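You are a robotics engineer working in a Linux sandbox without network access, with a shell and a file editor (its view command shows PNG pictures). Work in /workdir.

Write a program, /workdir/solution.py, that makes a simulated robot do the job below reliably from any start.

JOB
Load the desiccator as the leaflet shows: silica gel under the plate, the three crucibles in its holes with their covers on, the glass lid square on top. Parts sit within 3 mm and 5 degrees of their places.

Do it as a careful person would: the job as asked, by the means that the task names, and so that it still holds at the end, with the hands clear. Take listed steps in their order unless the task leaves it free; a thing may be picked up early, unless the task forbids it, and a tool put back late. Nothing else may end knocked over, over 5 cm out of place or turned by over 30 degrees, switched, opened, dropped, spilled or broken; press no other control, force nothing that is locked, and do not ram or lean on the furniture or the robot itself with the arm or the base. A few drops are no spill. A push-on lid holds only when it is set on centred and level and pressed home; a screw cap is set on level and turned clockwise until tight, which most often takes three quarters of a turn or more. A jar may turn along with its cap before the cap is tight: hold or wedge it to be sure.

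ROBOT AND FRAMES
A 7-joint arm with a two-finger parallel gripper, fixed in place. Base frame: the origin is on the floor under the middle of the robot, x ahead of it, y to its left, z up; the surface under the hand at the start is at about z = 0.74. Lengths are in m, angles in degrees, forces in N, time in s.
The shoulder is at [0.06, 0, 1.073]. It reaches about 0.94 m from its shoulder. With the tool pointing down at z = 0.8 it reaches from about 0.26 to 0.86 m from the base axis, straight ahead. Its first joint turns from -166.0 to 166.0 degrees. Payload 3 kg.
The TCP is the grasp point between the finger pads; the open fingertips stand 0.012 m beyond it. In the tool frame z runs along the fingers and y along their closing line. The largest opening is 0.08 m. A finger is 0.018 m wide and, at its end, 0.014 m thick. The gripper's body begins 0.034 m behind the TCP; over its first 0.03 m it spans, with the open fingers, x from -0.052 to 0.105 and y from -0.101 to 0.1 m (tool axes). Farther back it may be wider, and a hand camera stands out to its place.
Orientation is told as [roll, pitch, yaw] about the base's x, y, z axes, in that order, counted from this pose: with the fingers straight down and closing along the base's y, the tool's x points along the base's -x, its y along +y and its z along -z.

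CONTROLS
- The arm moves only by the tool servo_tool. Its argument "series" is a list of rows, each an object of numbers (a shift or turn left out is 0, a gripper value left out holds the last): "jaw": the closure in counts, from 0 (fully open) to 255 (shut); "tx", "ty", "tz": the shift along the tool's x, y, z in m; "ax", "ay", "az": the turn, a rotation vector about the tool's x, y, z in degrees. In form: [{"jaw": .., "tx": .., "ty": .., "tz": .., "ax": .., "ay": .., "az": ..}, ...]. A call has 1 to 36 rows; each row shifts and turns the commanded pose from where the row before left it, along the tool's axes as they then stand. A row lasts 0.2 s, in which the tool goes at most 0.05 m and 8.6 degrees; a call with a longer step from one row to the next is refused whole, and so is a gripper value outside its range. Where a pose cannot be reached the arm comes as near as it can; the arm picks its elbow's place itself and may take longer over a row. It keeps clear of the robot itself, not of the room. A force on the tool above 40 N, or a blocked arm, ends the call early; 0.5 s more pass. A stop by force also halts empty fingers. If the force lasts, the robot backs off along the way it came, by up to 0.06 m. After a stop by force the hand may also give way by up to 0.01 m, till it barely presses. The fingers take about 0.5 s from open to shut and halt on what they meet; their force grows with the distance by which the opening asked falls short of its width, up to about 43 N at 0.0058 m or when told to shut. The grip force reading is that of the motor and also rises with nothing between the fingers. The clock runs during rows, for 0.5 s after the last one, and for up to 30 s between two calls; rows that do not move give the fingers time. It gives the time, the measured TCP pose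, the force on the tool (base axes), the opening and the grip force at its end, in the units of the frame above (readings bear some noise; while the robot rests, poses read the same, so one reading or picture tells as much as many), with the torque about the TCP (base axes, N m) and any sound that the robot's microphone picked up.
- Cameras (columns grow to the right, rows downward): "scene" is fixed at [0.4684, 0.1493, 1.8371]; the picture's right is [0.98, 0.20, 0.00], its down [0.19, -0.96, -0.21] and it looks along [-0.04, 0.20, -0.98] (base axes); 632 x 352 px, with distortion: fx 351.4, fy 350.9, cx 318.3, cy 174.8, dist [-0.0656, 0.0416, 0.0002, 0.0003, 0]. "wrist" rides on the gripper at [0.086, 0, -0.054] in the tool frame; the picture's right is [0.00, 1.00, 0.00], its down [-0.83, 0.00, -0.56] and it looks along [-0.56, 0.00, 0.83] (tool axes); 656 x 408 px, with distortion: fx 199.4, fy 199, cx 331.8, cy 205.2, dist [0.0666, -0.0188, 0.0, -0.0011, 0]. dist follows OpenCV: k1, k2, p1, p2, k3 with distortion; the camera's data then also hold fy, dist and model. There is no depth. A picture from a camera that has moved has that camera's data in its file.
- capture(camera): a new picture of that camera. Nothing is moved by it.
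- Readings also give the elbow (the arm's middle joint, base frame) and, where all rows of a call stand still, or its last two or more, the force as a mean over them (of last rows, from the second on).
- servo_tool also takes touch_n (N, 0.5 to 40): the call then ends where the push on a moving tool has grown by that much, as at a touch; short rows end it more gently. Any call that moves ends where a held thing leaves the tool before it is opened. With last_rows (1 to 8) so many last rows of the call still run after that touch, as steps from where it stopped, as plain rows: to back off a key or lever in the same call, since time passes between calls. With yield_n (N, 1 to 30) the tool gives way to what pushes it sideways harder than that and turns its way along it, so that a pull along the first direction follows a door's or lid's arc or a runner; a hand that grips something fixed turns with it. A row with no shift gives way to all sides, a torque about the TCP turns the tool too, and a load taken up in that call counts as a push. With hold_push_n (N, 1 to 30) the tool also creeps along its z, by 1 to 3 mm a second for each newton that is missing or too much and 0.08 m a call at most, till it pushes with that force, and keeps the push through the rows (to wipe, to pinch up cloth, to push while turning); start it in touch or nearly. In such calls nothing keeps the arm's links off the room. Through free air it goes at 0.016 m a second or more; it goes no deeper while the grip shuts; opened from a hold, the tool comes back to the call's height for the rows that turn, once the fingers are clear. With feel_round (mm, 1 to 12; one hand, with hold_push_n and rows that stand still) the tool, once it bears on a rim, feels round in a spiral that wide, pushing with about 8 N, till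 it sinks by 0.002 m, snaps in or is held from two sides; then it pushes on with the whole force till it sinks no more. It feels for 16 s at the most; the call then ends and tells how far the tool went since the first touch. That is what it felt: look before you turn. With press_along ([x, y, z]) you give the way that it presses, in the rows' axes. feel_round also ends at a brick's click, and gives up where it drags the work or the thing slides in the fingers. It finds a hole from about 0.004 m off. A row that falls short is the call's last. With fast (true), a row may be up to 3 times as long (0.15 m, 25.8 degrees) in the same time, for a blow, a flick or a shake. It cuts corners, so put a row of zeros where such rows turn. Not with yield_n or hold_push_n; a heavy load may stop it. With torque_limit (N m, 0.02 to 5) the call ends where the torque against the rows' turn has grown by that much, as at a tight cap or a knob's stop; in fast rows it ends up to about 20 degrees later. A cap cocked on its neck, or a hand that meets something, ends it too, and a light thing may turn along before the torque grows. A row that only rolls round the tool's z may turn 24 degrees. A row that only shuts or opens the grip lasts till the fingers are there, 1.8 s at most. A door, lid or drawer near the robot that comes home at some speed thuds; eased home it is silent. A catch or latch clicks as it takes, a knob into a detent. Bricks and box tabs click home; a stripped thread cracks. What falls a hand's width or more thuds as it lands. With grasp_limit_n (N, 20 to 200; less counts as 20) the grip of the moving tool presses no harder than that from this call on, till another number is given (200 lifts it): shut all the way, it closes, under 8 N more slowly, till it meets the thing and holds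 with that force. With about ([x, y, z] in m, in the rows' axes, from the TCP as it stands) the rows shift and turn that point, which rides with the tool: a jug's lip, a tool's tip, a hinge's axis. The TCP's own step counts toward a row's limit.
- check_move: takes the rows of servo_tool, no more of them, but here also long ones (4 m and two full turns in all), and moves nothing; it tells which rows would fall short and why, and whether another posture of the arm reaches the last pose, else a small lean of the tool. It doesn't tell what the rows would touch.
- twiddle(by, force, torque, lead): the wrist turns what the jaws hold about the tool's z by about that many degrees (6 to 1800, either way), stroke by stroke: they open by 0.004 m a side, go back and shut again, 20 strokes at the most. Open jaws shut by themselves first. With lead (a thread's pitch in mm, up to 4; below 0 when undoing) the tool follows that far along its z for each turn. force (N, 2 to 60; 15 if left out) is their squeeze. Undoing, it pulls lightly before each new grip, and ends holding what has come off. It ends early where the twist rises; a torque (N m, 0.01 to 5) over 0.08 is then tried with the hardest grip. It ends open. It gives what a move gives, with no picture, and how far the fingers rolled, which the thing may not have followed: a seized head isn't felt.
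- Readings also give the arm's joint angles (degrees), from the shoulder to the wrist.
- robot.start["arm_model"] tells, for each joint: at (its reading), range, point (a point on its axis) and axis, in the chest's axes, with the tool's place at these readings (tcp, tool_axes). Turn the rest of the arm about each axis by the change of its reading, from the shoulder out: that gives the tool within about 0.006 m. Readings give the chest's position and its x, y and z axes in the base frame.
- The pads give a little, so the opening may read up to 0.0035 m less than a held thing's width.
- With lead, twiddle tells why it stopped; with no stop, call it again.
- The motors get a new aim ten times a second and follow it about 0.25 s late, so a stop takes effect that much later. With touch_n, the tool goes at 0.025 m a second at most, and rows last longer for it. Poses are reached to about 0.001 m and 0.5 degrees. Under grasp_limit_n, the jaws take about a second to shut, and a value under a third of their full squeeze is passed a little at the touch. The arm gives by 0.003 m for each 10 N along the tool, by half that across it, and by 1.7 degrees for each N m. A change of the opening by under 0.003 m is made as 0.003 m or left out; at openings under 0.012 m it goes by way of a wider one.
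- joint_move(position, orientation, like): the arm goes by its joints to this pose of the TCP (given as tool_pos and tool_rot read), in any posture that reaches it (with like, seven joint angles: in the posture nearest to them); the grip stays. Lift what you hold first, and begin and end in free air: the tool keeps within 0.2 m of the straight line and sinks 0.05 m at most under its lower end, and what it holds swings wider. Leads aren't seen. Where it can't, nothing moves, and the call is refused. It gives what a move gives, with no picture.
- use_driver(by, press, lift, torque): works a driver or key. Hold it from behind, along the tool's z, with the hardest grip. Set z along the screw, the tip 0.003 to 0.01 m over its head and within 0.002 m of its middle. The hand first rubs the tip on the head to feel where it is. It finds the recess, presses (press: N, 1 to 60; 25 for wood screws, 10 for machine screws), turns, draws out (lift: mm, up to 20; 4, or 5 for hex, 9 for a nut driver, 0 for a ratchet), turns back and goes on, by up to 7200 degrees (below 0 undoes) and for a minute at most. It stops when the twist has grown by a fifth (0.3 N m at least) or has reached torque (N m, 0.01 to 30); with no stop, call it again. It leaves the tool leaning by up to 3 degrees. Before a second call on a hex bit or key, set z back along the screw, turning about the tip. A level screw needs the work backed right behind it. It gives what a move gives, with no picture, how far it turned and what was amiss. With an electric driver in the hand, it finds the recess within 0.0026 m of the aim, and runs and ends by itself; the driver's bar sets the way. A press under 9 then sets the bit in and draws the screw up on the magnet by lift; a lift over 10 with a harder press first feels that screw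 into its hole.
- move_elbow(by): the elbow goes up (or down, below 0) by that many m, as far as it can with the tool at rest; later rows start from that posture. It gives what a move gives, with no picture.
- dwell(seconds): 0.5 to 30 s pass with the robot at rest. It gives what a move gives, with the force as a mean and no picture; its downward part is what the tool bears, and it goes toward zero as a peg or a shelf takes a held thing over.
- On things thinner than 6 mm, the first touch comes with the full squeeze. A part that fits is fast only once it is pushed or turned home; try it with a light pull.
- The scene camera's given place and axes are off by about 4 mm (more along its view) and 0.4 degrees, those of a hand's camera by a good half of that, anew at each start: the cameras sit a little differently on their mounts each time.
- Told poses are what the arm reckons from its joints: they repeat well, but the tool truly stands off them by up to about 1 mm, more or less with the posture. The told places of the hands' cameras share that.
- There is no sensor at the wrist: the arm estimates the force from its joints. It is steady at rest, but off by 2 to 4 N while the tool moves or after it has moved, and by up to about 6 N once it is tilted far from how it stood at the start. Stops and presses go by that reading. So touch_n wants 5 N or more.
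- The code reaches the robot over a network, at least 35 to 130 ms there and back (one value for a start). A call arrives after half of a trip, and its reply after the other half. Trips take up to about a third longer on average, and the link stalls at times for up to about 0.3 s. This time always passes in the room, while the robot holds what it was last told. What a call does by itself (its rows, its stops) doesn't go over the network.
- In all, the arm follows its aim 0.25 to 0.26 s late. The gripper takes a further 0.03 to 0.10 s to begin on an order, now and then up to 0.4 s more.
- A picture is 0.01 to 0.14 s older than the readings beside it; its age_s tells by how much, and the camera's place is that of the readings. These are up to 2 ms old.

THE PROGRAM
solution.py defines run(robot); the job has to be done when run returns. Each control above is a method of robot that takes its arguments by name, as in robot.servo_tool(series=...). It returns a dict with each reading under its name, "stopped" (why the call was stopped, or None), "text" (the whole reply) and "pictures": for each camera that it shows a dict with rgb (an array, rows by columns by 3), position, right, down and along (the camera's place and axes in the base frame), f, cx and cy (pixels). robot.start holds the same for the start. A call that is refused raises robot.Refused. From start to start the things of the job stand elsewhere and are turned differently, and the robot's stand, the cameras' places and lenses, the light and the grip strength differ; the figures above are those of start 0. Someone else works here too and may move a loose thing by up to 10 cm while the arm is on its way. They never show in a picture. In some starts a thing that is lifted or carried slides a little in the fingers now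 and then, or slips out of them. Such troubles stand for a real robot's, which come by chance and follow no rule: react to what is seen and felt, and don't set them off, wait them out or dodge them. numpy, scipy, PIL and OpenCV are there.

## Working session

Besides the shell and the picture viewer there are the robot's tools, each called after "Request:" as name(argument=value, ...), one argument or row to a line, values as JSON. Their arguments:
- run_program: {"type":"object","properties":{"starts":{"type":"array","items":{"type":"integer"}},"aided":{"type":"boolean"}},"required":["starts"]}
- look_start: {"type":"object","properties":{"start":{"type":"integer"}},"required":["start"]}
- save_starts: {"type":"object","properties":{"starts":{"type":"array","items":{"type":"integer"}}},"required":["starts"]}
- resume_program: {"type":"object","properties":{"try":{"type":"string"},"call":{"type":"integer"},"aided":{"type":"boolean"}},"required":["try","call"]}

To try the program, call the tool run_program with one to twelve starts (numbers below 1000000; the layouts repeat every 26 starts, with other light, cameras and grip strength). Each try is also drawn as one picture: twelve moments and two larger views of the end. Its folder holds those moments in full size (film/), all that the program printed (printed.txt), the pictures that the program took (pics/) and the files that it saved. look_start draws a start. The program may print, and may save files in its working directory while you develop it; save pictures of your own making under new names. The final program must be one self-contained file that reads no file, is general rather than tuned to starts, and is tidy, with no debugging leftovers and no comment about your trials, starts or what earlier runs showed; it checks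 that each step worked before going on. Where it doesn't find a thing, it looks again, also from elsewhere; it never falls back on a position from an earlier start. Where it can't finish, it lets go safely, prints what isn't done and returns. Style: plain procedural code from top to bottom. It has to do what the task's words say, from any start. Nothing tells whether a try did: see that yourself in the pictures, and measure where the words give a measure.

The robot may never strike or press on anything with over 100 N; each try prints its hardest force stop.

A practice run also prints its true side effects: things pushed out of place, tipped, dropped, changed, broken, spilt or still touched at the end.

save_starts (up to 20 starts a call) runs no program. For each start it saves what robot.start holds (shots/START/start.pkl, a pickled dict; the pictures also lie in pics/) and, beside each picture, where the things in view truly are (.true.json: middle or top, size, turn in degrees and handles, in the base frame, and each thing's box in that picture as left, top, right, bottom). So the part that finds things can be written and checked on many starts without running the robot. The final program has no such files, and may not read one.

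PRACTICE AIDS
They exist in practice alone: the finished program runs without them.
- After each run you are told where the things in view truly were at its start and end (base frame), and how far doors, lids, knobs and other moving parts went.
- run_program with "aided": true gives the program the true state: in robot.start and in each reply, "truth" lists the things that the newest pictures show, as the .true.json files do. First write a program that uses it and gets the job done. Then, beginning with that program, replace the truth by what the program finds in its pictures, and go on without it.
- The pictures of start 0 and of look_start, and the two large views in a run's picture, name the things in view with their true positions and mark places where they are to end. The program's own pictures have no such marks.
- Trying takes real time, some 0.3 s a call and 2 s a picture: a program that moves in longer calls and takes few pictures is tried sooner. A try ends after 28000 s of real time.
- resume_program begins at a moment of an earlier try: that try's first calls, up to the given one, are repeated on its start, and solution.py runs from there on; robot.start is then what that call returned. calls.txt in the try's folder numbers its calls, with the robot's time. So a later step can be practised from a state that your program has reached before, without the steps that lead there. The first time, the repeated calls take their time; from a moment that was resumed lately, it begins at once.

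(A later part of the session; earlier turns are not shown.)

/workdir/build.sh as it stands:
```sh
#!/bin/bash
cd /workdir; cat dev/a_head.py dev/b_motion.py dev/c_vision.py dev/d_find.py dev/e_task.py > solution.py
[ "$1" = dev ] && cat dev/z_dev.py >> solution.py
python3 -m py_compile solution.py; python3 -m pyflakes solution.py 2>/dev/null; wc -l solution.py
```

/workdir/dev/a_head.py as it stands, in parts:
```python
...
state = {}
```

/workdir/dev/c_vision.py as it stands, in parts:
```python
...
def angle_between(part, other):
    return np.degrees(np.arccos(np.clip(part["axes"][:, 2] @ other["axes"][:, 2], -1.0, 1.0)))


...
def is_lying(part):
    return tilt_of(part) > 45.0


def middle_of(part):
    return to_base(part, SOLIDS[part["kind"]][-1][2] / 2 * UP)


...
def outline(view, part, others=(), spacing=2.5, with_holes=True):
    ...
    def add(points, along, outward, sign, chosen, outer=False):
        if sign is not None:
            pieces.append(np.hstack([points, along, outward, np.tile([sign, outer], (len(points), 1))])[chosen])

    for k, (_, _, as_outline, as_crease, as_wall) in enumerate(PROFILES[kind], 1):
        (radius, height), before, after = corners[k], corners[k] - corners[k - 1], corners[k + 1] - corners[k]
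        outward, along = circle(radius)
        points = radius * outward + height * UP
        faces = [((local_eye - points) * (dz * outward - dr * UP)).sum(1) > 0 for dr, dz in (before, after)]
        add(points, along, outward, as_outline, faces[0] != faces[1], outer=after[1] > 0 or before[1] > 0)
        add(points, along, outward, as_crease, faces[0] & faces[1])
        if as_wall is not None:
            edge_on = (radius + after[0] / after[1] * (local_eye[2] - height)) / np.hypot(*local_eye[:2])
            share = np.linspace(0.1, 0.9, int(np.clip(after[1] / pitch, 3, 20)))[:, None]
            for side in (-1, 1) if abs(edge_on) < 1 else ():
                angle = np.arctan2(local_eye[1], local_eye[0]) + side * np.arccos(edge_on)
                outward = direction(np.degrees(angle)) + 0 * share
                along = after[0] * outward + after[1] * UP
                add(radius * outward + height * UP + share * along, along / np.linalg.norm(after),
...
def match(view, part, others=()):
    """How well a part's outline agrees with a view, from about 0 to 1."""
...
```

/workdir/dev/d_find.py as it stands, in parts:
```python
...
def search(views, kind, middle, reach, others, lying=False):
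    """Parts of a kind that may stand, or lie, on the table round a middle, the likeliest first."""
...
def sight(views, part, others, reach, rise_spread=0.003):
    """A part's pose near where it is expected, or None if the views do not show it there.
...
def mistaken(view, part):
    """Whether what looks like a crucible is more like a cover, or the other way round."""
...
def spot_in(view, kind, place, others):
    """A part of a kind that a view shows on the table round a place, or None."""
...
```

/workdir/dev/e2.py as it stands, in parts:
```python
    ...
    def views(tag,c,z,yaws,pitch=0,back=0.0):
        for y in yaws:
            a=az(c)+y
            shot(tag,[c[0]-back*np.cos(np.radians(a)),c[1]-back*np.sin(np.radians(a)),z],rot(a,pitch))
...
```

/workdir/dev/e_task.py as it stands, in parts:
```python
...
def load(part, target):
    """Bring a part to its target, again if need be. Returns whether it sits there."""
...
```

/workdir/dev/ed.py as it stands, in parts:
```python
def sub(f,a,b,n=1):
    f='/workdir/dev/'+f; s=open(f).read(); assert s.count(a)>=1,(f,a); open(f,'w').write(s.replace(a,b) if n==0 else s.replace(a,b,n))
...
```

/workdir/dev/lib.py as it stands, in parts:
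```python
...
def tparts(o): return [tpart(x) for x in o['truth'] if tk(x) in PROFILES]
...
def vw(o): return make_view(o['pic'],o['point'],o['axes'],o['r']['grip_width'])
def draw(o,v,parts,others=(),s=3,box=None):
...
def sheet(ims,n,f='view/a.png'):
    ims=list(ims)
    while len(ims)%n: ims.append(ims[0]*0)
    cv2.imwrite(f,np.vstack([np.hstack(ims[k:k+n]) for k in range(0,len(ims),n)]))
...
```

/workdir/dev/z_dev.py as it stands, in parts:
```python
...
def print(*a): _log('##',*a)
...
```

```bash
cd /workdir; cat dev/z_dev.py; cat dev/t_lie.py dev/lib.py dev/v2.py lg.sh; ls; ls runs 2>/dev/null | tail -20
```

```text
# ---- development tail
import pickle as _pk, time as _tm, traceback as _tb
_LOG=open('log.txt','w'); _REC=[]; _D=[0]; _T=[[]]
_print=print
def _fmt(x):
    if isinstance(x,dict) and 'foot' in x:
        t=[q for q in _T[0] if q['name'].split()[-1]==x['kind']]; e=''
        if t:
            c=to_base(x,UP*t[0]['size'][2]/2); q=min(t,key=lambda q:np.linalg.norm(c-q['centre'])); e=' err%s t%d'%(np.round((c-q['centre'])*1000).astype(int).tolist(),q['tilt'])
        return '<%s %s %.0f%s>'%(x['kind'],np.round(x['foot']*1000,1).tolist(),tilt_of(x),e)
    if isinstance(x,dict): return 'V'
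    if isinstance(x,np.ndarray): return str(np.round(x,4).tolist()) if x.ndim==1 else 'M'
    if isinstance(x,(list,tuple)): return '('+' '.join(map(_fmt,x))+')' if len(x)<4 and (not x or not isinstance(x[0],dict) or isinstance(x,tuple)) else '[%d]'%len(x)
    if isinstance(x,(float,np.floating)): return '%.4g'%x
    return str(x)
def _log(*a): _LOG.write(' '*_D[0]+' '.join(map(str,a))+'\n'); _LOG.flush()
def print(*a): _log('##',*a)
def _wrap(name,enter):
    f=globals()[name]
    def g(*a,**k):
        if enter: _log('>',name,*map(_fmt,a)); _D[0]+=1
        try: r=f(*a,**k)
        finally:
            if enter: _D[0]-=1
        if enter: _log('<',name,_fmt(r),'t=%.0f'%state['reply']['t'])
        elif name=='move':
            if not r or np.linalg.norm(state['point']-a[0])>0.003: _log('move',_fmt(np.array(a[0])),'at',_fmt(state['point']),str(state['reply']['stopped'])[:60],state['reply']['force'],state['width'])
        elif name=='watch_hold': _log(name,_fmt(state['held']),_fmt(state['hold'][0]),state['width'],state['reply']['grip_force'])
        elif name=='press_home': _log(name,_fmt(a[0]),_fmt(state['point']),state['reply']['force'])
        elif name=='solve_mount': _log(name,np.round(r[1],2),_fmt(state['mount_error']))
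        else: _log(name,_fmt(r))
        return r
    globals()[name]=g
for _n in 'seek find find_again calibrate come_over pick_up put_down lower let_go is_seated retrieve load plan_stopover slide_can set_upright'.split(): _wrap(_n,True)
for _n in 'move locate held_pose watch_hold plan_grip solve_mount press_home'.split(): _wrap(_n,False)
class _R:
    def __init__(s,r): s.r=r; s.start=r.start; s.Refused=r.Refused; s.n=0
    def __getattr__(s,n):
        def g(**k):
            r=getattr(s.r,n)(**k); s.n+=1
            if n=='capture':
                _T[0]=r.get('truth',[]); _log('pic',len(_REC),'call',s.n)
                _REC.append(dict(tag=str(len(_REC)),pic=r['pictures'][k['camera']],r={a:b for a,b in state['reply'].items() if a!='pictures'},truth=_T[0],cal=state['mount_error'],parts=_pk.loads(_pk.dumps(state['parts']))))
            else:
                for l in r['text'].split('\n'):
                    if 'sound' in l or 'hear' in l or 'thud' in l: _log('SOUND',l[:100])
            return r
        return g
def _end(robot):
    T={}
    for o in _REC[-8:]+[dict(truth=robot.capture(camera='scene').get('truth',[]))] if _T[0] else ():
        for x in o['truth']:
            if x['name'].split()[-1] in COUNTS:
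                for k in [k for k,y in T.items() if y['name']==x['name'] and (COUNTS[x['name'].split()[-1]]==1 or np.linalg.norm(np.subtract(y['centre'],x['centre']))<0.02)]: del T[k]
                T[id(x)]=x
    b=[x for x in T.values() if x['name'].endswith('bowl')]
    if b: _print(' '.join('%s %.1f/%d'%(x['name'].split()[-1][:3],1000*np.linalg.norm(np.subtract(x['centre'],b[0]['centre'])[:2]),x['tilt']) for x in sorted(T.values(),key=lambda x:x['name']) if x is not b[0]))
_run=run
def run(robot):
    t=_tm.process_time()
    try: _run(_R(robot))
    except Exception: _log(_tb.format_exc()); _print(_tb.format_exc())
    finally:
        for o in _REC: o['pic']=dict(o['pic'],rgb=cv2.imencode('.webp',o['pic']['rgb'],[cv2.IMWRITE_WEBP_QUALITY,101])[1])
        _pk.dump(_REC,open('views.pkl','wb'))
    _end(robot)
    L=open('log.txt').read().split('\n')
    _print('cpu %.0f'%(_tm.process_time()-t),'pics',len(_REC),[(k,sum('> '+k in l for l in L)) for k in ('pick_up','set_upright','slide_can','find_again','let_go')],[l.strip()[3:] for l in L if l.strip().startswith('##')][-1:])
exec(open('/workdir/dev/lib.py').read()); rload=load; exec(open('/workdir/dev/e_task.py').read()); load=rload
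D=load('/workdir/runs/011_start19'); ims=[]
for k in (34,35,36):
    o=D[k]; state['mount_error']=o['cal']; v=vw(o); T=tparts(o); L=[p for p in T if p['tilt']>40][0]
    t=time.time(); oth=[p for p in T if p is not L]; f=spot_in(v,'crucible',L['foot']+[0.02,0.01,0],oth)
    print(k,time.time()-t,f and (np.round((middle_of(f)-middle_of(L))*1000,1),tilt_of(f),match(v,f,oth)))
    if f: ims.append(draw(o,v,[f],oth,s=4,box=300))
sheet(ims,3)
state['parts']=o['parts']; state['survey']=[vw(q) for q in D[:3]]; state['held']=None
for p in state['parts']: state[p['kind']]=p
c=min(parts_of('crucible'),key=lambda p:distance(p,L)); t=time.time(); print(len(free_spots(c)),time.time()-t)
tg=(state['plate'],hole_places()[0]-CRUCIBLE_SINK*UP)
for r in (0,0.06,0.11):
  for h in range(0,360,30):
    foot=f['foot']+r*direction(bearing(f['foot'])+70*(r==0)); c.update(foot=foot,axes=turn(np.radians(LYING_TILT)*direction(h+90+bearing(foot))))
    t=time.time(); s,p=plan_stopover(c,tg,[]); print('r%.2f h%d'%(np.linalg.norm((foot-state['shoulder'])[:2]),h),p,s and release_swivel(c,s,p[1])[1],s and round(np.linalg.norm((s[1]-state['shoulder'])[:2]),2),'%.0fs'%(time.time()-t),end=' | ')
  print()
import pickle,glob,sys,time,os
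for f in ('a_head','b_motion','c_vision','d_find'):
    if os.path.exists(f'/workdir/dev/{f}.py'): exec(open(f'/workdir/dev/{f}.py').read())
state['shoulder']=np.array([0.06,0,1.073]); state['mount_error']=np.zeros(6)
def tk(x): return x['name'].split()[-1]
def tpart(x):
    return dict(new_part(tk(x),np.array(x['centre'])-UP*x['size'][2]/2,turn(UP*np.radians(x['yaw']+90))),tilt=x['tilt'])
def tparts(o): return [tpart(x) for x in o['truth'] if tk(x) in PROFILES]
def load(run):
    D=pickle.load(open(run+'/views.pkl','rb')); D=[o for o in D if 'r' in o and o['pic']['rgb'].shape[1]==656]
    M=[]
    for o in D:
        take_reading(o['r']); p=o['pic']; A=np.array([p['right'],p['down'],p['along']]).T
        M.append((A.T@(state['point']-p['position']),A.T@state['axes'])); o['A']=A
    m0=np.median([m[0] for m in M],0); m1=np.median([m[1] for m in M],0)
    for o in D: o['point']=o['pic']['position']+o['A']@m0; o['axes']=Rotation.from_matrix(o['A']@m1).as_matrix()
    return D
def vw(o): return make_view(o['pic'],o['point'],o['axes'],o['r']['grip_width'])
def draw(o,v,parts,others=(),s=3,box=None):
    im=cv2.resize(o['pic']['rgb'][...,::-1],None,fx=s,fy=s,interpolation=cv2.INTER_CUBIC).copy()
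    fr=cv2.resize(v['free'],None,fx=s,fy=s,interpolation=0); im[cv2.morphologyEx(fr,cv2.MORPH_GRADIENT,np.ones((2,2)))>0]=(255,0,0)
    for p in parts:
        _,px,n,sg=outline(v,p,others)
        for q,g in zip(px,sg): cv2.circle(im,tuple(np.round((q+0.5)*s-0.5).astype(int).tolist()),1,{-1:(0,0,255),0:(0,200,255),1:(0,255,0)}[int(g)],-1)
    if box:
        c=project(v,to_base(parts[0],UP*SOLIDS[parts[0]['kind']][-1][2]/2))*s; h=box//2
        im=np.pad(im,((h,h),(h,h),(0,0))); c=np.clip(c,0,[656*s-1,408*s-1]).astype(int); im=im[c[1]:c[1]+box,c[0]:c[0]+box].copy()
    return im
def sheet(ims,n,f='view/a.png'):
    ims=list(ims)
    while len(ims)%n: ims.append(ims[0]*0)
    cv2.imwrite(f,np.vstack([np.hstack(ims[k:k+n]) for k in range(0,len(ims),n)]))
_load0=load
def load(run):
    D=pickle.load(open(run+'/views.pkl','rb'))
    if 'cal' not in D[-1]: return _load0(run)
    M=[]
    for o in D:
        p=o['pic']; p['rgb']=cv2.imdecode(p['rgb'],1); take_reading(o['r']); A=np.array([p['right'],p['down'],p['along']]).T
        M.append((A.T@(state['point']-p['position']),A.T@state['axes'])); o['A']=A
    m0=np.median([m[0] for m in M],0); m1=np.median([m[1] for m in M],0)
    for o in D: o['point']=o['pic']['position']+o['A']@m0; o['axes']=Rotation.from_matrix(o['A']@m1).as_matrix()
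    return D
import sys; exec(open('/workdir/dev/lib.py').read())
run=sys.argv[1]; idx=list(map(int,sys.argv[2].split(','))); s=int(sys.argv[3]) if len(sys.argv)>3 else 1; n=int(sys.argv[4]) if len(sys.argv)>4 else 2
box=list(map(int,sys.argv[5].split(','))) if len(sys.argv)>5 else None
D=load('/workdir/runs/'+run); ims=[]
for k in idx:
    im=D[k]['pic']['rgb'][...,::-1]
    if box: im=im[box[1]:box[3],box[0]:box[2]]
    im=cv2.resize(im,None,fx=s,fy=s,interpolation=cv2.INTER_CUBIC).copy(); cv2.putText(im,str(k),(5,20),0,0.7,(0,0,255),2); ims.append(im)
sheet(ims,n)
#!/bin/bash
# lg.sh run pattern n
f=/workdir/runs/$1/log.txt; awk -v p="$2" '$0~p{on=1} on' $f | sed -E 's/^ *(> [a-z_]+) .*\) ?(.*)$/\1 \2/; s/^ +//; s/, /,/g' | head -${3:-60} | cut -c1-130
__pycache__
build.sh
dev
lg.sh
pics
runs
shots
solution.py
start0
view
013_start18
014_start14
014_start18
015_start15
015_start18
015_start19
015_start23
016_start0
016_start23
017_start23
018_start0
018_start7
019_start0
019_start7
020_start0
020_start19
020_start23
021_start19
021_start23
021_start3
```

```bash
cd /workdir; cat > dev/t_lie2.py <<'E'
exec(open('/workdir/dev/lib.py').read()); rload=load; exec(open('/workdir/dev/e_task.py').read()); load=rload
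D=load('/workdir/runs/011_start19'); ims=[]
o=D[36]; state['mount_error']=o['cal']; v=vw(o); T=tparts(o); L=[p for p in T if p['tilt']>40][0]; oth=[p for p in T if p is not L]
G=spot_in(v,'crucible',L['foot']+[0.02,0.01,0],oth); print(G)
for k in (34,35,36):
    o=D[k]; v=vw(o); T=tparts(o); L=[p for p in T if p['tilt']>40][0]; oth=[p for p in T if p is not L]
    print(k,'match',match(v,G,oth),'sight',sight([v],G,oth,0.004) is not None,'mistaken',mistaken(v,G))
    for c in search([v],'crucible',L['foot']+[0.02,0.01,0],0.15,oth,True): print('  cand',np.round((middle_of(c)-middle_of(G))*1000),angle_between(c,G),match(v,c,oth))
    ims.append(draw(o,v,[G],oth,s=5,box=400))
sheet(ims,3)
E
python3 dev/t_lie2.py
```

```text
{'kind': 'crucible', 'foot': array([0.75306857, 0.24961642, 0.75447104]), 'axes': array([[ 0.95897962,  0.20638933,  0.19432325],
       [ 0.13261155,  0.27924524, -0.95101854],
       [-0.25054393,  0.93777691,  0.24042089]])}
34 match 0.35290233044423924 sight False mistaken False
  cand [-7. -5. -2.] 104.0089329758791 0.47813679136724757
  cand [31. 14. -2.] 17.920660533111597 0.3030361097812325
  cand [-15.  49.  -2.] 117.61503884050784 0.3889792069712671
35 match 0.5747468288516914 sight False mistaken False
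  cand [-2. -7. -2.] 104.0089329758791 0.4465356083010749
  cand [ 65. -33.  -2.] 32.46667312259784 0.021349691453495648
  cand [-5. 42. -2.] 117.61503884050784 0.29402701348815335
36 match 0.9635319118063463 sight True mistaken False
  cand [ 1. -1. -2.] 3.3670219547742724 0.9282965310962286
  cand [35. 14. -2.] 117.61503884050784 0.36827782133251025
  cand [63. -4. -2.] 17.920660533111597 0.3468174035177285
```

View /workdir/view/a.png

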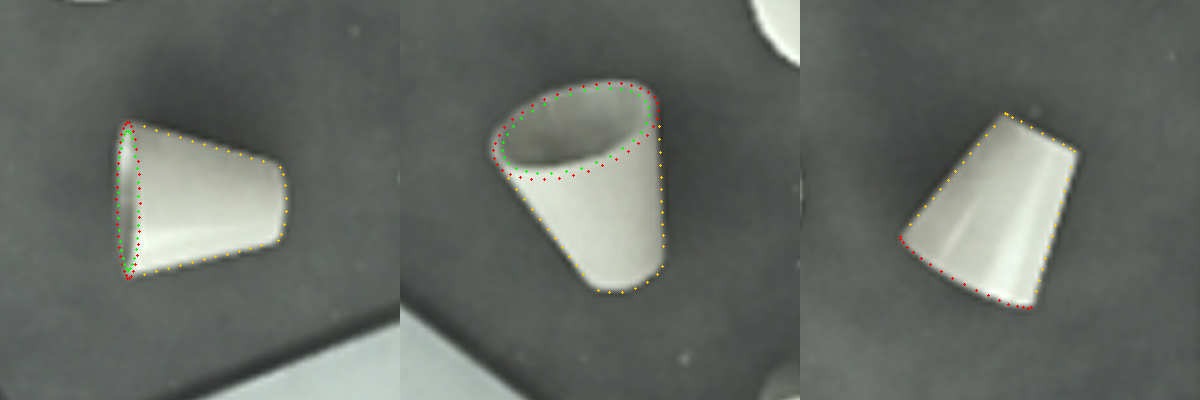

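```bash
cd /workdir; python3 - <<'E'
exec(open('/workdir/dev/ed.py').read())
sub('c_vision.py',"add(points, along, outward, as_crease, faces[0] & faces[1])","add(points, along, outward, None if is_lying(part) else as_crease, faces[0] & faces[1])")
E
cat dev/ed.py; python3 dev/t_lie2.py; python3 dev/t_lie.py
```

```text
def sub(f,a,b,n=1):
    f='/workdir/dev/'+f; s=open(f).read(); assert s.count(a)>=1,(f,a); open(f,'w').write(s.replace(a,b) if n==0 else s.replace(a,b,n))
def fn(f,name,new):
    """replace a top-level function"""
    import re
    f='/workdir/dev/'+f; s=open(f).read(); a=s.index('def %s('%name); m=re.search(r'\n\n\n(?=def |# ---)|\n*\Z',s[a:]); open(f,'w').write(s[:a]+new.strip('\n')+s[a+m.start():])
{'kind': 'crucible', 'foot': array([0.75306857, 0.24961642, 0.75447104]), 'axes': array([[ 0.95897962,  0.20638933,  0.19432325],
       [ 0.13261155,  0.27924524, -0.95101854],
       [-0.25054393,  0.93777691,  0.24042089]])}
34 match 0.7566271315648762 sight True mistaken False
  cand [ 1. -1. -2.] 3.3670219547742724 0.8077200684123677
  cand [31. 14. -2.] 17.920660533111597 0.3030361097812325
  cand [-15.  49.  -2.] 117.61503884050784 0.3889792069712671
35 match 0.8719594447038566 sight True mistaken False
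  cand [ 1. -1. -2.] 3.3670219547742724 0.9087541823230918
  cand [ 52. -46.  -2.] 32.46667312259784 0.49353419003376237
  cand [ 22. -76.  -2.] 32.46667312259784 0.4780616647637953
36 match 0.9635319118063463 sight True mistaken False
  cand [ 1. -1. -2.] 3.3670219547742724 0.9282965310962286
  cand [ 7. 44. -2.] 117.61503884050784 0.31953114486272083
  cand [55. -3. -2.] 117.61503884050784 0.31857749758853954
34 2.2800281047821045 (array([-1.4, -0.8,  0.3]), np.float64(77.27816281220261), 0.7740422179849156)
35 2.44608736038208 (array([-0.6, -1.3,  0.6]), np.float64(76.83047756828269), 0.9254379812206049)
36 2.456092119216919 (array([-1. , -0.4,  0.3]), np.float64(76.08861733501024), 0.9635319118063463)
11 0.0862574577331543
r0.74 h0 (np.float64(0.0), 80) 0.0 0.54 0s | r0.74 h30 (np.float64(30.0), 80) 0.0 0.54 0s | r0.74 h60 None None None 1s | r0.74 h90 None None None 1s | r0.74 h120 (np.float64(120.0), 50) 82.5 0.54 1s | r0.74 h150 None None None 1s | r0.74 h180 None None None 1s | r0.74 h210 (np.float64(30.0), -55) -90.0 0.54 1s | r0.74 h240 (np.float64(60.0), -50) -90.0 0.54 1s | r0.74 h270 (np.float64(-90.0), 35) 82.5 0.54 0s | r0.74 h300 (np.float64(-52.5), 55) 82.5 0.54 1s | r0.74 h330 (np.float64(-30.0), 80) 0.0 0.54 1s | 
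r0.80 h0 (np.float64(0.0), 90) 0.0 0.54 0s | r0.80 h30 (np.float64(30.0), 90) 0.0 0.54 0s | r0.80 h60 (np.float64(52.5), 80) 37.5 0.54 0s | r0.80 h90 (np.float64(82.5), 80) 37.5 0.54 1s | r0.80 h120 (np.float64(120.0), 45) 82.5 0.54 1s | r0.80 h150 (np.float64(150.0), 55) 82.5 0.54 1s | r0.80 h180 (np.float64(172.5), 35) 82.5 0.54 1s | r0.80 h210 (np.float64(30.0), -50) -90.0 0.54 1s | r0.80 h240 (np.float64(60.0), -50) -90.0 0.54 1s | r0.80 h270 (np.float64(-82.5), 55) 82.5 0.54 1s | r0.80 h300 (np.float64(-52.5), 80) 37.5 0.54 1s | r0.80 h330 (np.float64(150.0), -90) 180.0 0.54 0s | 
r0.85 h0 None None None 1s | r0.85 h30 None None None 1s | r0.85 h60 None None None 1s | r0.85 h90 None None None 1s | r0.85 h120 (np.float64(120.0), 35) 75.0 0.55 1s | r0.85 h150 (np.float64(150.0), 40) 82.5 0.55 1s | r0.85 h180 (np.float64(180.0), 35) 75.0 0.55 1s | r0.85 h210 (np.float64(30.0), -50) -90.0 0.55 1s | r0.85 h240 (np.float64(67.5), -50) -90.0 0.55 1s | r0.85 h270 None None None 1s | r0.85 h300 None None None 1s | r0.85 h330 None None None 1s | 
```

```bash
cd /workdir; ./build.sh dev
```

```text
1394 solution.py
```

Request:
run_program(
  starts=[1,2,4,5,6,9,12,13],
  aided=true,
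)

```text
start 1: the program ran to its end; ended at 355 s after 234 calls; force stops 0; side effects: none; picture: runs/022_start1/film.png
truly, at the start (base frame, m): desiccator bowl middle [0.503, 0.501, 0.783], turned -32.0 degrees; silica gel can middle [0.885, 0.156, 0.755], turned -30.0 degrees; porcelain plate middle [0.227, 0.577, 0.77], turned -15.0 degrees; crucible middle [0.655, 0.345, 0.764], turned -45.0 degrees; crucible cover middle [0.518, 0.247, 0.751], turned -119.0 degrees; crucible middle [0.706, 0.294, 0.764], turned -45.0 degrees; crucible cover middle [0.646, 0.235, 0.755], turned -45.0 degrees; crucible middle [0.757, 0.243, 0.764], turned -45.0 degrees; crucible cover middle [0.699, 0.182, 0.755], turned -45.0 degrees; desiccator lid middle [0.338, 0.736, 0.783], turned -35.0 degrees; crucible tray middle [0.7, 0.24, 0.745], turned -45.0 degrees
truly, at the end (base frame, m): desiccator bowl middle [0.503, 0.501, 0.783], turned -32.0 degrees; porcelain plate middle [0.503, 0.503, 0.812], turned -41.0 degrees; crucible middle [0.465, 0.511, 0.794], turned -91.0 degrees; crucible cover middle [0.465, 0.511, 0.819], turned -103.0 degrees; crucible middle [0.516, 0.467, 0.794], turned 58.0 degrees; crucible cover middle [0.517, 0.468, 0.819], turned -14.0 degrees; crucible cover middle [0.529, 0.533, 0.819], turned -12.0 degrees; desiccator lid middle [0.503, 0.502, 0.865], turned -56.0 degrees; desiccator tray middle [0.287, 0.664, 0.745], turned -35.0 degrees
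cru 39.3/1 cru 36.4/1 cru 40.6/0 cov 39.3/1 cov 35.8/1 cov 41.2/0 lid 1.0/0 pla 2.0/0 can 2.0/0
cpu 34 pics 71 [('pick_up', 10), ('set_upright', 0), ('slide_can', 0), ('find_again', 1), ('let_go', 0)] ['The desiccator is loaded.']

start 2: the program ran to its end; ended at 365 s after 252 calls; force stops 0; side effects: none; picture: runs/022_start2/film.png
truly, at the start (base frame, m): desiccator bowl middle [0.549, 0.521, 0.783], turned -51.0 degrees; silica gel can middle [0.854, 0.118, 0.755], turned 174.0 degrees; porcelain plate middle [0.244, 0.629, 0.77], turned -37.0 degrees; crucible middle [0.694, 0.369, 0.764], turned -43.0 degrees; crucible cover middle [0.621, 0.218, 0.753], turned 111.0 degrees; crucible middle [0.747, 0.32, 0.764], turned -43.0 degrees; crucible cover middle [0.69, 0.258, 0.755], turned -43.0 degrees; crucible middle [0.8, 0.271, 0.764], turned -43.0 degrees; crucible cover middle [0.744, 0.208, 0.755], turned -43.0 degrees; desiccator lid middle [0.407, 0.734, 0.783], turned -57.0 degrees
truly, at the end (base frame, m): desiccator bowl middle [0.549, 0.521, 0.783], turned -51.0 degrees; porcelain plate middle [0.549, 0.523, 0.812], turned -64.0 degrees; crucible middle [0.546, 0.484, 0.794], turned 32.0 degrees; crucible cover middle [0.584, 0.541, 0.819], turned 120.0 degrees; crucible middle [0.517, 0.545, 0.794], turned -92.0 degrees; crucible cover middle [0.546, 0.485, 0.819], turned -20.0 degrees; crucible middle [0.584, 0.54, 0.794], turned -25.0 degrees; crucible cover middle [0.517, 0.546, 0.819], turned -39.0 degrees; desiccator lid middle [0.548, 0.522, 0.865], turned -75.0 degrees; desiccator tray middle [0.333, 0.686, 0.745], turned -57.0 degrees
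cru 37.1/1 cru 40.0/0 cru 39.8/1 cov 40.3/1 cov 36.1/1 cov 40.6/0 lid 1.4/0 pla 2.0/0 can 2.0/0
cpu 41 pics 78 [('pick_up', 9), ('set_upright', 0), ('slide_can', 0), ('find_again', 5), ('let_go', 0)] ['The desiccator is loaded.']

start 4: the program ran to its end; ended at 377 s after 255 calls; force stops 0; side effects: none; picture: runs/022_start4/film.png
truly, at the start (base frame, m): desiccator bowl middle [0.474, 0.411, 0.783], turned -38.0 degrees; silica gel can middle [0.878, 0.115, 0.755], turned -17.0 degrees; porcelain plate middle [0.221, 0.485, 0.77], turned -25.0 degrees; crucible middle [0.619, 0.31, 0.764], turned -45.0 degrees; crucible cover middle [0.539, 0.24, 0.755], turned 64.0 degrees; crucible middle [0.67, 0.259, 0.764], turned -45.0 degrees; crucible cover middle [0.611, 0.199, 0.755], turned -45.0 degrees; crucible middle [0.721, 0.208, 0.764], turned -45.0 degrees; crucible cover middle [0.663, 0.147, 0.755], turned -45.0 degrees; desiccator lid middle [0.358, 0.623, 0.783], turned -45.0 degrees; desiccator tray middle [0.296, 0.56, 0.745], turned -45.0 degrees
truly, at the end (base frame, m): desiccator bowl middle [0.474, 0.411, 0.783], turned -38.0 degrees; porcelain plate middle [0.476, 0.411, 0.812], turned -52.0 degrees; crucible cover middle [0.441, 0.427, 0.819], turned 33.0 degrees; crucible cover middle [0.482, 0.373, 0.819], turned -24.0 degrees; crucible cover middle [0.507, 0.436, 0.819], turned -14.0 degrees; desiccator lid middle [0.473, 0.412, 0.865], turned -64.0 degrees; desiccator tray middle [0.296, 0.56, 0.745], turned -45.0 degrees; crucible tray middle [0.665, 0.205, 0.745], turned -45.0 degrees
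cru 38.6/1 cru 37.2/1 cru 40.8/1 cov 36.7/1 cov 38.8/1 cov 41.4/1 lid 1.4/0 pla 2.0/0 can 1.0/0
cpu 38 pics 78 [('pick_up', 10), ('set_upright', 1), ('slide_can', 0), ('find_again', 1), ('let_go', 1)] ['The desiccator is loaded.']

start 5: the program ran to its end; ended at 368 s after 242 calls; force stops 0; side effects: none; picture: runs/022_start5/film.png
truly, at the start (base frame, m): desiccator bowl middle [0.498, 0.501, 0.783], turned -53.0 degrees; silica gel can middle [0.797, 0.055, 0.755], turned 66.0 degrees; porcelain plate middle [0.262, 0.58, 0.77], turned -24.0 degrees; crucible middle [0.69, 0.38, 0.764], turned -45.0 degrees; crucible cover middle [0.614, 0.296, 0.755], turned 161.0 degrees; crucible middle [0.741, 0.33, 0.764], turned -45.0 degrees; crucible cover middle [0.682, 0.27, 0.755], turned -45.0 degrees; crucible middle [0.792, 0.279, 0.764], turned -45.0 degrees; crucible cover middle [0.734, 0.218, 0.755], turned -45.0 degrees; desiccator lid middle [0.396, 0.719, 0.783], turned -44.0 degrees; crucible tray middle [0.735, 0.276, 0.745], turned -45.0 degrees
truly, at the end (base frame, m): desiccator bowl middle [0.498, 0.501, 0.783], turned -53.0 degrees; porcelain plate middle [0.499, 0.502, 0.812], turned -45.0 degrees; crucible middle [0.509, 0.464, 0.794], turned 30.0 degrees; crucible cover middle [0.509, 0.465, 0.819], turned 179.0 degrees; crucible middle [0.461, 0.512, 0.794], turned -71.0 degrees; crucible cover middle [0.462, 0.513, 0.819], turned -25.0 degrees; crucible cover middle [0.527, 0.53, 0.819], turned -14.0 degrees; desiccator lid middle [0.499, 0.502, 0.865], turned -60.0 degrees; desiccator tray middle [0.335, 0.656, 0.745], turned -44.0 degrees
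cru 38.6/1 cru 39.6/0 cru 38.6/1 cov 37.6/1 cov 37.9/1 cov 41.0/0 lid 1.4/0 pla 1.4/0 can 1.0/0
cpu 38 pics 75 [('pick_up', 9), ('set_upright', 1), ('slide_can', 0), ('find_again', 0), ('let_go', 0)] ['The desiccator is loaded.']

start 6: the program ran to its end; ended at 426 s after 272 calls; force stops 0; side effects: none; picture: runs/022_start6/film.png
truly, at the start (base frame, m): desiccator bowl middle [0.484, 0.503, 0.783], turned -48.0 degrees; silica gel can middle [0.727, 0.185, 0.759], turned -49.0 degrees; porcelain plate middle [0.196, 0.582, 0.77], turned -25.0 degrees; crucible middle [0.621, 0.371, 0.764], turned -49.0 degrees; crucible cover middle [0.556, 0.318, 0.755], turned -49.0 degrees; crucible middle [0.668, 0.317, 0.764], turned -49.0 degrees; crucible cover middle [0.605, 0.262, 0.755], turned -49.0 degrees; crucible middle [0.715, 0.263, 0.764], turned -49.0 degrees; crucible cover middle [0.653, 0.206, 0.755], turned -49.0 degrees; desiccator lid middle [0.333, 0.72, 0.783], turned -45.0 degrees; desiccator tray middle [0.271, 0.657, 0.745], turned -45.0 degrees
truly, at the end (base frame, m): desiccator bowl middle [0.484, 0.503, 0.783], turned -48.0 degrees; porcelain plate middle [0.483, 0.504, 0.812], turned -52.0 degrees; crucible middle [0.488, 0.465, 0.794], turned 39.0 degrees; crucible cover middle [0.447, 0.519, 0.819], turned -49.0 degrees; crucible middle [0.447, 0.519, 0.794], turned 104.0 degrees; crucible cover middle [0.489, 0.467, 0.819], turned -29.0 degrees; crucible middle [0.514, 0.528, 0.794], turned -14.0 degrees; crucible cover middle [0.513, 0.529, 0.819], turned -20.0 degrees; desiccator lid middle [0.485, 0.505, 0.865], turned -64.0 degrees; desiccator tray middle [0.271, 0.657, 0.745], turned -45.0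 degrees; crucible tray middle [0.659, 0.264, 0.745], turned -49.0 degrees
cru 38.2/1 cru 40.3/0 cru 39.1/0 cov 40.3/0 cov 36.3/1 cov 38.9/0 lid 2.2/0 pla 1.4/0 can 1.0/0
cpu 38 pics 83 [('pick_up', 11), ('set_upright', 0), ('slide_can', 1), ('find_again', 1), ('let_go', 1)] ['The desiccator is loaded.']

start 9: the program ran to its end; ended at 392 s after 257 calls; force stops 0; side effects: none; picture: runs/022_start9/film.png
truly, at the start (base frame, m): desiccator bowl middle [0.548, 0.376, 0.783], turned -51.0 degrees; silica gel can middle [0.84, 0.077, 0.759], turned 166.0 degrees; porcelain plate middle [0.274, 0.448, 0.77], turned -22.0 degrees; crucible middle [0.687, 0.228, 0.764], turned -44.0 degrees; crucible cover middle [0.564, 0.126, 0.753], turned 126.0 degrees; crucible middle [0.739, 0.178, 0.764], turned -44.0 degrees; crucible cover middle [0.68, 0.118, 0.755], turned -44.0 degrees; crucible middle [0.791, 0.128, 0.764], turned -44.0 degrees; crucible cover middle [0.733, 0.066, 0.755], turned -44.0 degrees; desiccator lid middle [0.404, 0.593, 0.783], turned -42.0 degrees; crucible tray middle [0.734, 0.124, 0.745], turned -44.0 degrees
truly, at the end (base frame, m): desiccator bowl middle [0.495, 0.379, 0.783], turned -52.0 degrees; porcelain plate middle [0.496, 0.379, 0.812], turned -46.0 degrees; crucible cover middle [0.459, 0.39, 0.819], turned 119.0 degrees; crucible cover middle [0.505, 0.341, 0.819], turned -10.0 degrees; crucible cover middle [0.525, 0.407, 0.819], turned -9.0 degrees; desiccator lid middle [0.495, 0.38, 0.865], turned -61.0 degrees; desiccator tray middle [0.345, 0.527, 0.745], turned -42.0 degrees
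cru 38.6/0 cru 38.3/0 cru 39.6/1 cov 37.6/0 cov 39.3/0 cov 41.0/1 lid 1.0/0 pla 1.0/0 can 1.0/0
cpu 38 pics 79 [('pick_up', 9), ('set_upright', 0), ('slide_can', 1), ('find_again', 2), ('let_go', 0)] ['The desiccator is loaded.']

start 12: the program ran to its end; ended at 330 s after 217 calls; force stops 0; side effects: none; picture: runs/022_start12/film.png
truly, at the start (base frame, m): desiccator bowl middle [0.495, 0.385, 0.783], turned -38.0 degrees; silica gel can middle [0.774, -0.04, 0.755], turned 167.0 degrees; porcelain plate middle [0.233, 0.481, 0.77], turned -27.0 degrees; crucible middle [0.655, 0.274, 0.764], turned -45.0 degrees; crucible cover middle [0.543, 0.151, 0.751], turned 74.0 degrees; crucible middle [0.706, 0.223, 0.764], turned -45.0 degrees; crucible cover middle [0.646, 0.164, 0.755], turned -45.0 degrees; crucible middle [0.757, 0.173, 0.764], turned -45.0 degrees; crucible cover middle [0.699, 0.112, 0.755], turned -45.0 degrees; desiccator lid middle [0.374, 0.614, 0.783], turned -47.0 degrees; crucible tray middle [0.7, 0.17, 0.745], turned -45.0 degrees
truly, at the end (base frame, m): desiccator bowl middle [0.495, 0.385, 0.783], turned -38.0 degrees; porcelain plate middle [0.494, 0.385, 0.812], turned -56.0 degrees; crucible cover middle [0.458, 0.402, 0.819], turned 87.0 degrees; crucible cover middle [0.526, 0.407, 0.819], turned -19.0 degrees; crucible cover middle [0.496, 0.347, 0.819], turned -16.0 degrees; desiccator lid middle [0.495, 0.385, 0.865], turned -68.0 degrees; desiccator tray middle [0.31, 0.554, 0.745], turned -47.0 degrees; crucible tray middle [0.7, 0.17, 0.745], turned -45.0 degrees
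cru 39.0/0 cru 40.7/0 cru 38.0/1 cov 40.7/0 cov 38.0/1 cov 38.0/0 lid 0.0/0 pla 1.0/0 can 1.0/0
cpu 33 pics 66 [('pick_up', 9), ('set_upright', 0), ('slide_can', 0), ('find_again', 0), ('let_go', 0)] ['The desiccator is loaded.']

start 13: the program ran to its end; ended at 476 s after 299 calls; force stops 0; side effects: none; picture: runs/022_start13/film.png
truly, at the start (base frame, m): desiccator bowl middle [0.583, 0.411, 0.783], turned -83.0 degrees; silica gel can middle [0.844, 0.096, 0.759], turned -45.0 degrees; porcelain plate middle [0.285, 0.499, 0.77], turned -30.0 degrees; crucible middle [0.725, 0.274, 0.764], turned -45.0 degrees; crucible cover middle [0.665, 0.216, 0.755], turned -45.0 degrees; crucible middle [0.776, 0.223, 0.764], turned -45.0 degrees; crucible cover middle [0.717, 0.164, 0.755], turned -45.0 degrees; crucible middle [0.827, 0.173, 0.764], turned -45.0 degrees; crucible cover middle [0.769, 0.112, 0.755], turned -45.0 degrees; desiccator lid middle [0.435, 0.623, 0.783], turned -50.0 degrees
truly, at the end (base frame, m): desiccator bowl middle [0.641, 0.475, 0.783], turned -83.0 degrees; porcelain plate middle [0.642, 0.475, 0.812], turned -56.0 degrees; crucible middle [0.645, 0.437, 0.794], turned 26.0 degrees; crucible cover middle [0.646, 0.437, 0.819], turned -28.0 degrees; crucible middle [0.607, 0.493, 0.794], turned -80.0 degrees; crucible cover middle [0.608, 0.492, 0.819], turned -24.0 degrees; crucible middle [0.675, 0.497, 0.794], turned -12.0 degrees; crucible cover middle [0.676, 0.497, 0.819], turned -16.0 degrees; desiccator lid middle [0.642, 0.475, 0.865], turned -70.0 degrees; desiccator tray middle [0.367, 0.567, 0.745], turned -50.0 degrees
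cru 38.2/1 cru 38.5/0 cru 40.5/0 cov 38.3/1 cov 37.1/0 cov 41.3/0 lid 1.0/0 pla 1.0/0 can 1.0/0
cpu 41 pics 93 [('pick_up', 10), ('set_upright', 1), ('slide_can', 0), ('find_again', 5), ('let_go', 1)] ['The desiccator is loaded.']
```

```bash
cd /workdir; cat > dev/t_drift.py <<'E'
import pickle,sys,numpy as np
for run in sys.argv[1:]:
    D=pickle.load(open('/workdir/runs/'+run+'/views.pkl','rb')); out=[]; last=None
    for k,o in enumerate(D):
        T={x['name'].split()[-1]:x for x in o['truth']}
        if 'bowl' in T and 'plate' in T:
            d=np.subtract(T['plate']['centre'],T['bowl']['centre'])
            if np.hypot(*d[:2])<0.01 and d[2]<0.032:
                n=sum(1 for x in o['truth'] if x['name'].split()[-1] in('crucible','cover') and np.hypot(*np.subtract(x['centre'],T['bowl']['centre'])[:2])<0.06 and x['centre'][2]<0.825)
                P={p['kind']:p for p in o['parts']}; e=(P['plate']['foot']-P['bowl']['foot'])[:2]*1000
                s=(tuple(np.round(d[:2]*1000).astype(int).tolist()),n)
                if s!=last: out.append('%d:n%d(%d,%d)[%.1f,%.1f]'%(k,n,*s[0],*e))
                last=s
    print(run,' '.join(out))
print(D[-1]['truth'][0])
E
python3 dev/t_drift.py 022_start{1,2,4,5,6,9,12,13}
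```

```text
022_start1 33:n0(-1,1)[-0.0,0.4] 37:n1(-1,1)[0.1,0.9] 38:n1(0,1)[0.1,0.9] 42:n2(0,1)[-0.2,1.7] 43:n2(-1,2)[-0.2,1.7] 47:n3(-1,2)[0.1,1.8] 48:n3(0,2)[0.1,1.8] 53:n4(0,2)[0.1,1.8] 58:n5(0,2)[0.1,1.8] 63:n6(0,2)[0.1,1.8]
022_start2 29:n0(-1,1)[0.1,0.7] 34:n1(-1,1)[-0.2,1.3] 35:n1(-1,2)[-0.2,1.3] 39:n2(-1,2)[0.8,0.5] 40:n2(0,1)[0.8,0.5] 46:n3(0,1)[0.2,2.4] 47:n3(0,2)[0.2,2.4] 60:n4(0,2)[0.2,2.4] 65:n5(0,2)[0.2,2.4] 70:n6(0,2)[0.2,2.4]
022_start4 28:n0(0,0)[0.8,-0.4] 33:n1(0,0)[1.1,0.2] 34:n1(1,0)[1.1,0.2] 38:n2(1,0)[2.6,-0.3] 39:n2(2,1)[2.6,-0.3] 46:n3(2,1)[2.1,1.7] 47:n3(1,1)[2.1,1.7] 52:n3(2,0)[2.1,1.7] 57:n4(2,0)[2.1,1.7] 62:n5(2,0)[2.1,1.7] 67:n6(2,0)[2.1,1.7]
022_start5 29:n0(0,1)[0.2,0.2] 33:n1(0,1)[0.1,1.0] 38:n2(0,1)[0.8,0.6] 39:n2(1,0)[0.8,0.6] 43:n3(1,0)[1.1,1.0] 44:n3(0,1)[1.1,1.0] 51:n3(1,1)[1.1,1.0] 56:n4(1,1)[1.1,1.0] 61:n5(1,1)[1.1,1.0] 66:n6(1,1)[1.1,1.0]
022_start6 36:n0(-1,1)[-1.3,0.4] 40:n1(-1,1)[-1.1,0.8] 45:n2(-1,1)[0.4,-0.1] 46:n1(-1,1)[0.4,-0.1] 47:n2(-1,1)[-1.3,0.6] 52:n3(-1,1)[-1.3,0.6] 58:n4(-1,1)[-1.3,0.6] 63:n3(-1,1)[-1.3,0.6] 65:n4(-1,1)[-1.3,0.6] 70:n5(-1,1)[-1.3,0.6] 75:n6(-1,1)[-1.3,0.6]
022_start9 41:n0(-1,0)[0.0,0.7] 45:n1(-1,0)[-0.0,0.6] 46:n1(0,0)[-0.0,0.6] 50:n2(0,0)[0.3,1.4] 51:n2(0,1)[0.3,1.4] 55:n3(0,1)[0.7,0.8] 56:n3(1,0)[0.7,0.8] 61:n4(1,0)[0.7,0.8] 66:n5(1,0)[0.7,0.8] 71:n6(1,0)[0.7,0.8]
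022_start12 28:n0(-2,0)[0.2,0.4] 32:n1(-2,0)[-1.1,-0.3] 37:n2(-2,0)[-0.8,-0.6] 38:n2(-1,0)[-0.8,-0.6] 42:n3(-1,0)[-0.8,-0.1] 48:n4(-1,0)[-0.8,-0.1] 53:n5(-1,0)[-0.8,-0.1] 58:n6(-1,0)[-0.8,-0.1]
022_start13 46:n0(1,2)[0.5,1.5] 54:n1(1,2)[1.1,2.0] 59:n2(1,2)[1.6,1.2] 60:n2(2,1)[1.6,1.2] 64:n3(2,1)[1.8,2.5] 65:n3(1,1)[1.8,2.5] 70:n3(1,0)[1.8,2.5] 75:n4(1,0)[1.8,2.5] 80:n5(1,0)[1.8,2.5] 85:n6(1,0)[1.8,2.5]
{'name': 'desiccator bowl', 'centre': [0.641, 0.475, 0.783], 'size': [0.18, 0.18, 0.086], 'yaw': -83.0, 'tilt': 0, 'foot_top_z': [0.74, 0.826]}
```

View /workdir/runs/022_start1/film.png

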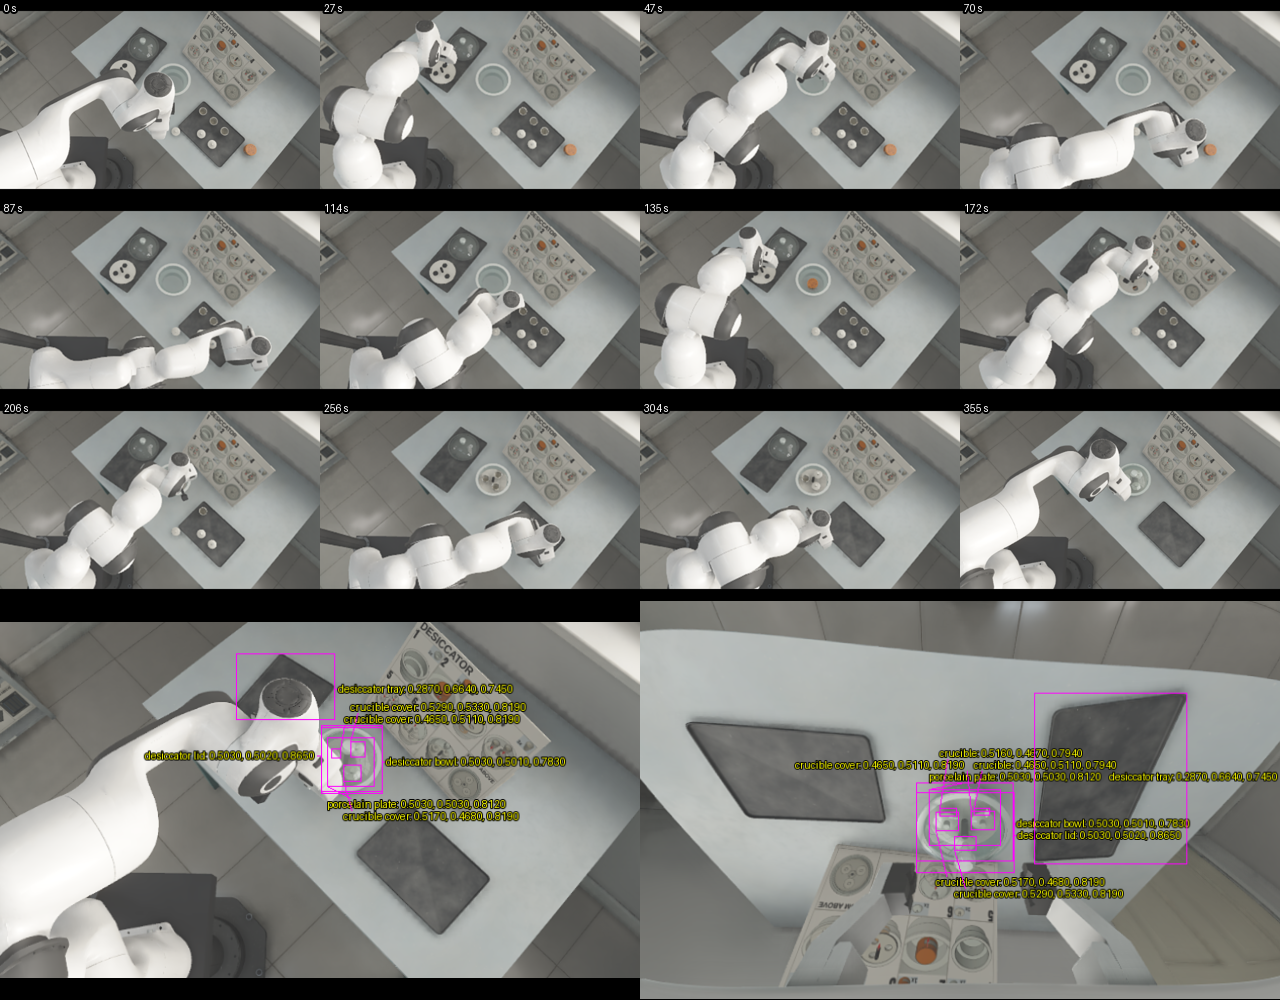

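```bash
cd /workdir; ./lg.sh 022_start6 "load <can" 62; python3 dev/v2.py 022_start1 1 2 1
```

```text
> load 
plan_grip (30 0)
> come_over <can [724.8,185.1,746.8] 0 err[-2,0,3] t0> 30 0
pic 19 call 49
locate (<can [725.4,184.2,745.3] 0 err[-2,-1,1] t0> 0.8337)
locate (<can [725.3,184.2,745.4] 0 err[-2,-1,1] t0> 0.8353)
< come_over <can [725.4,184.2,745.3] 0 err[-2,-1,1] t0> t=84
> pick_up 
pic 20 call 51
locate (<can [724.6,183.5,745.1] 0 err[-2,-2,1] t0> 0.5131)
move [0.7256,0.1841,0.809] at [0.7252,0.1841,0.8092] stopped in row 3: the held thing left the tool; the commande [-1.0,-1.8,-2.3]
< pick_up False t=91
> let_go 0
< let_go None t=94
> retrieve <can [725.2,184.1,775.9] 0 err[-2,-1,32] t0>
> find_again <can [725.2,184.1,775.9] 0 err[-2,-1,32] t0>
> find can [9] [0.7252,0.1841,0.7759]
> seek can [0.7252,0.1841,0.7759] [9] 0
pic 21 call 57
locate (<can [722.9,186.2,747.0] 0 err[-2,-1,3] t0> 0.7444)
locate (<can [722.8,185.7,747.4] 1 err[-2,-1,3] t0> 0.7506)
< seek <can [722.9,186.2,747.0] 0 err[-2,-1,3] t0> t=96
< find <can [722.9,186.2,747.0] 0 err[-2,-1,3] t0> t=96
< find_again True t=96
< retrieve True t=96
plan_grip (30 0)
> come_over <can [722.9,186.2,747.0] 0 err[-2,-1,3] t0> 30 0
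pic 22 call 60
locate (<can [723.5,185.5,745.5] 0 err[-2,-1,1] t0> 0.819)
locate (<can [723.5,185.5,745.4] 0 err[-1,-1,1] t0> 0.8168)
< come_over <can [723.5,185.5,745.5] 0 err[-2,-1,1] t0> t=99
> pick_up 
pic 23 call 62
locate (<can [723.3,185.1,745.2] 0 err[-2,-2,1] t0> 0.5781)
< pick_up True t=106
> put_down 0
pic 24 call 67
held_pose (<can [485.2,504.9,855.2] 1 err[0,0,0] t0> 0.6682)
watch_hold <can [485.2,504.9,855.2] 1 err[0,0,0] t0> [-0.0015,0.0003,0.0353] 0.0547 17.2
locate (<bowl [483.7,503.3,740.0] 0 err[0,0,0] t0> 0.9213)
> lower 0 0
pic 25 call 69
locate (<bowl [483.1,502.3,740.0] 0 err[-1,-1,0] t0> 0.4159)
held_pose (<can [483.1,503.5,804.1] 0 err[-1,0,0] t1> 0.7233)
watch_hold <can [482.9,503.4,804.2] 0 err[-1,-1,0] t1> [-0.0015,0.0003,0.0353] 0.0547 17.0
< lower True t=119
< put_down True t=120
> is_seated 
pic 26 call 73
locate (<bowl [483.5,502.9,740.0] 0 err[-1,0,0] t0> 0.7514)
locate (<can [488.4,504.1,746.2] 0 err[-1,0,0] t0> 0.7818)
locate (<can [488.3,504.2,746.3] 0 err[-1,0,0] t0> 0.7773)
pic 27 call 75
locate (<bowl [484.5,502.9,740.0] 0 err[1,0,0] t0> 0.6864)
locate (<can [489.0,504.7,745.1] 0 err[0,1,-1] t0> 0.7907)
locate (<can [489.1,504.7,745.1] 0 err[0,1,-1] t0> 0.7892)
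< is_seated False t=126
> retrieve <can [489.0,504.7,745.1] 0 err[0,1,-1] t0>
pic 28 call 77
locate (<bowl [483.3,502.5,740.0] 0 err[-1,0,0] t0> 0.7327)
locate (<can [487.8,503.2,747.7] 0 err[-1,-1,2] t0> 0.7863)
locate (<can [487.5,503.3,747.9] 1 err[-1,-1,2] t0> 0.7885)
```

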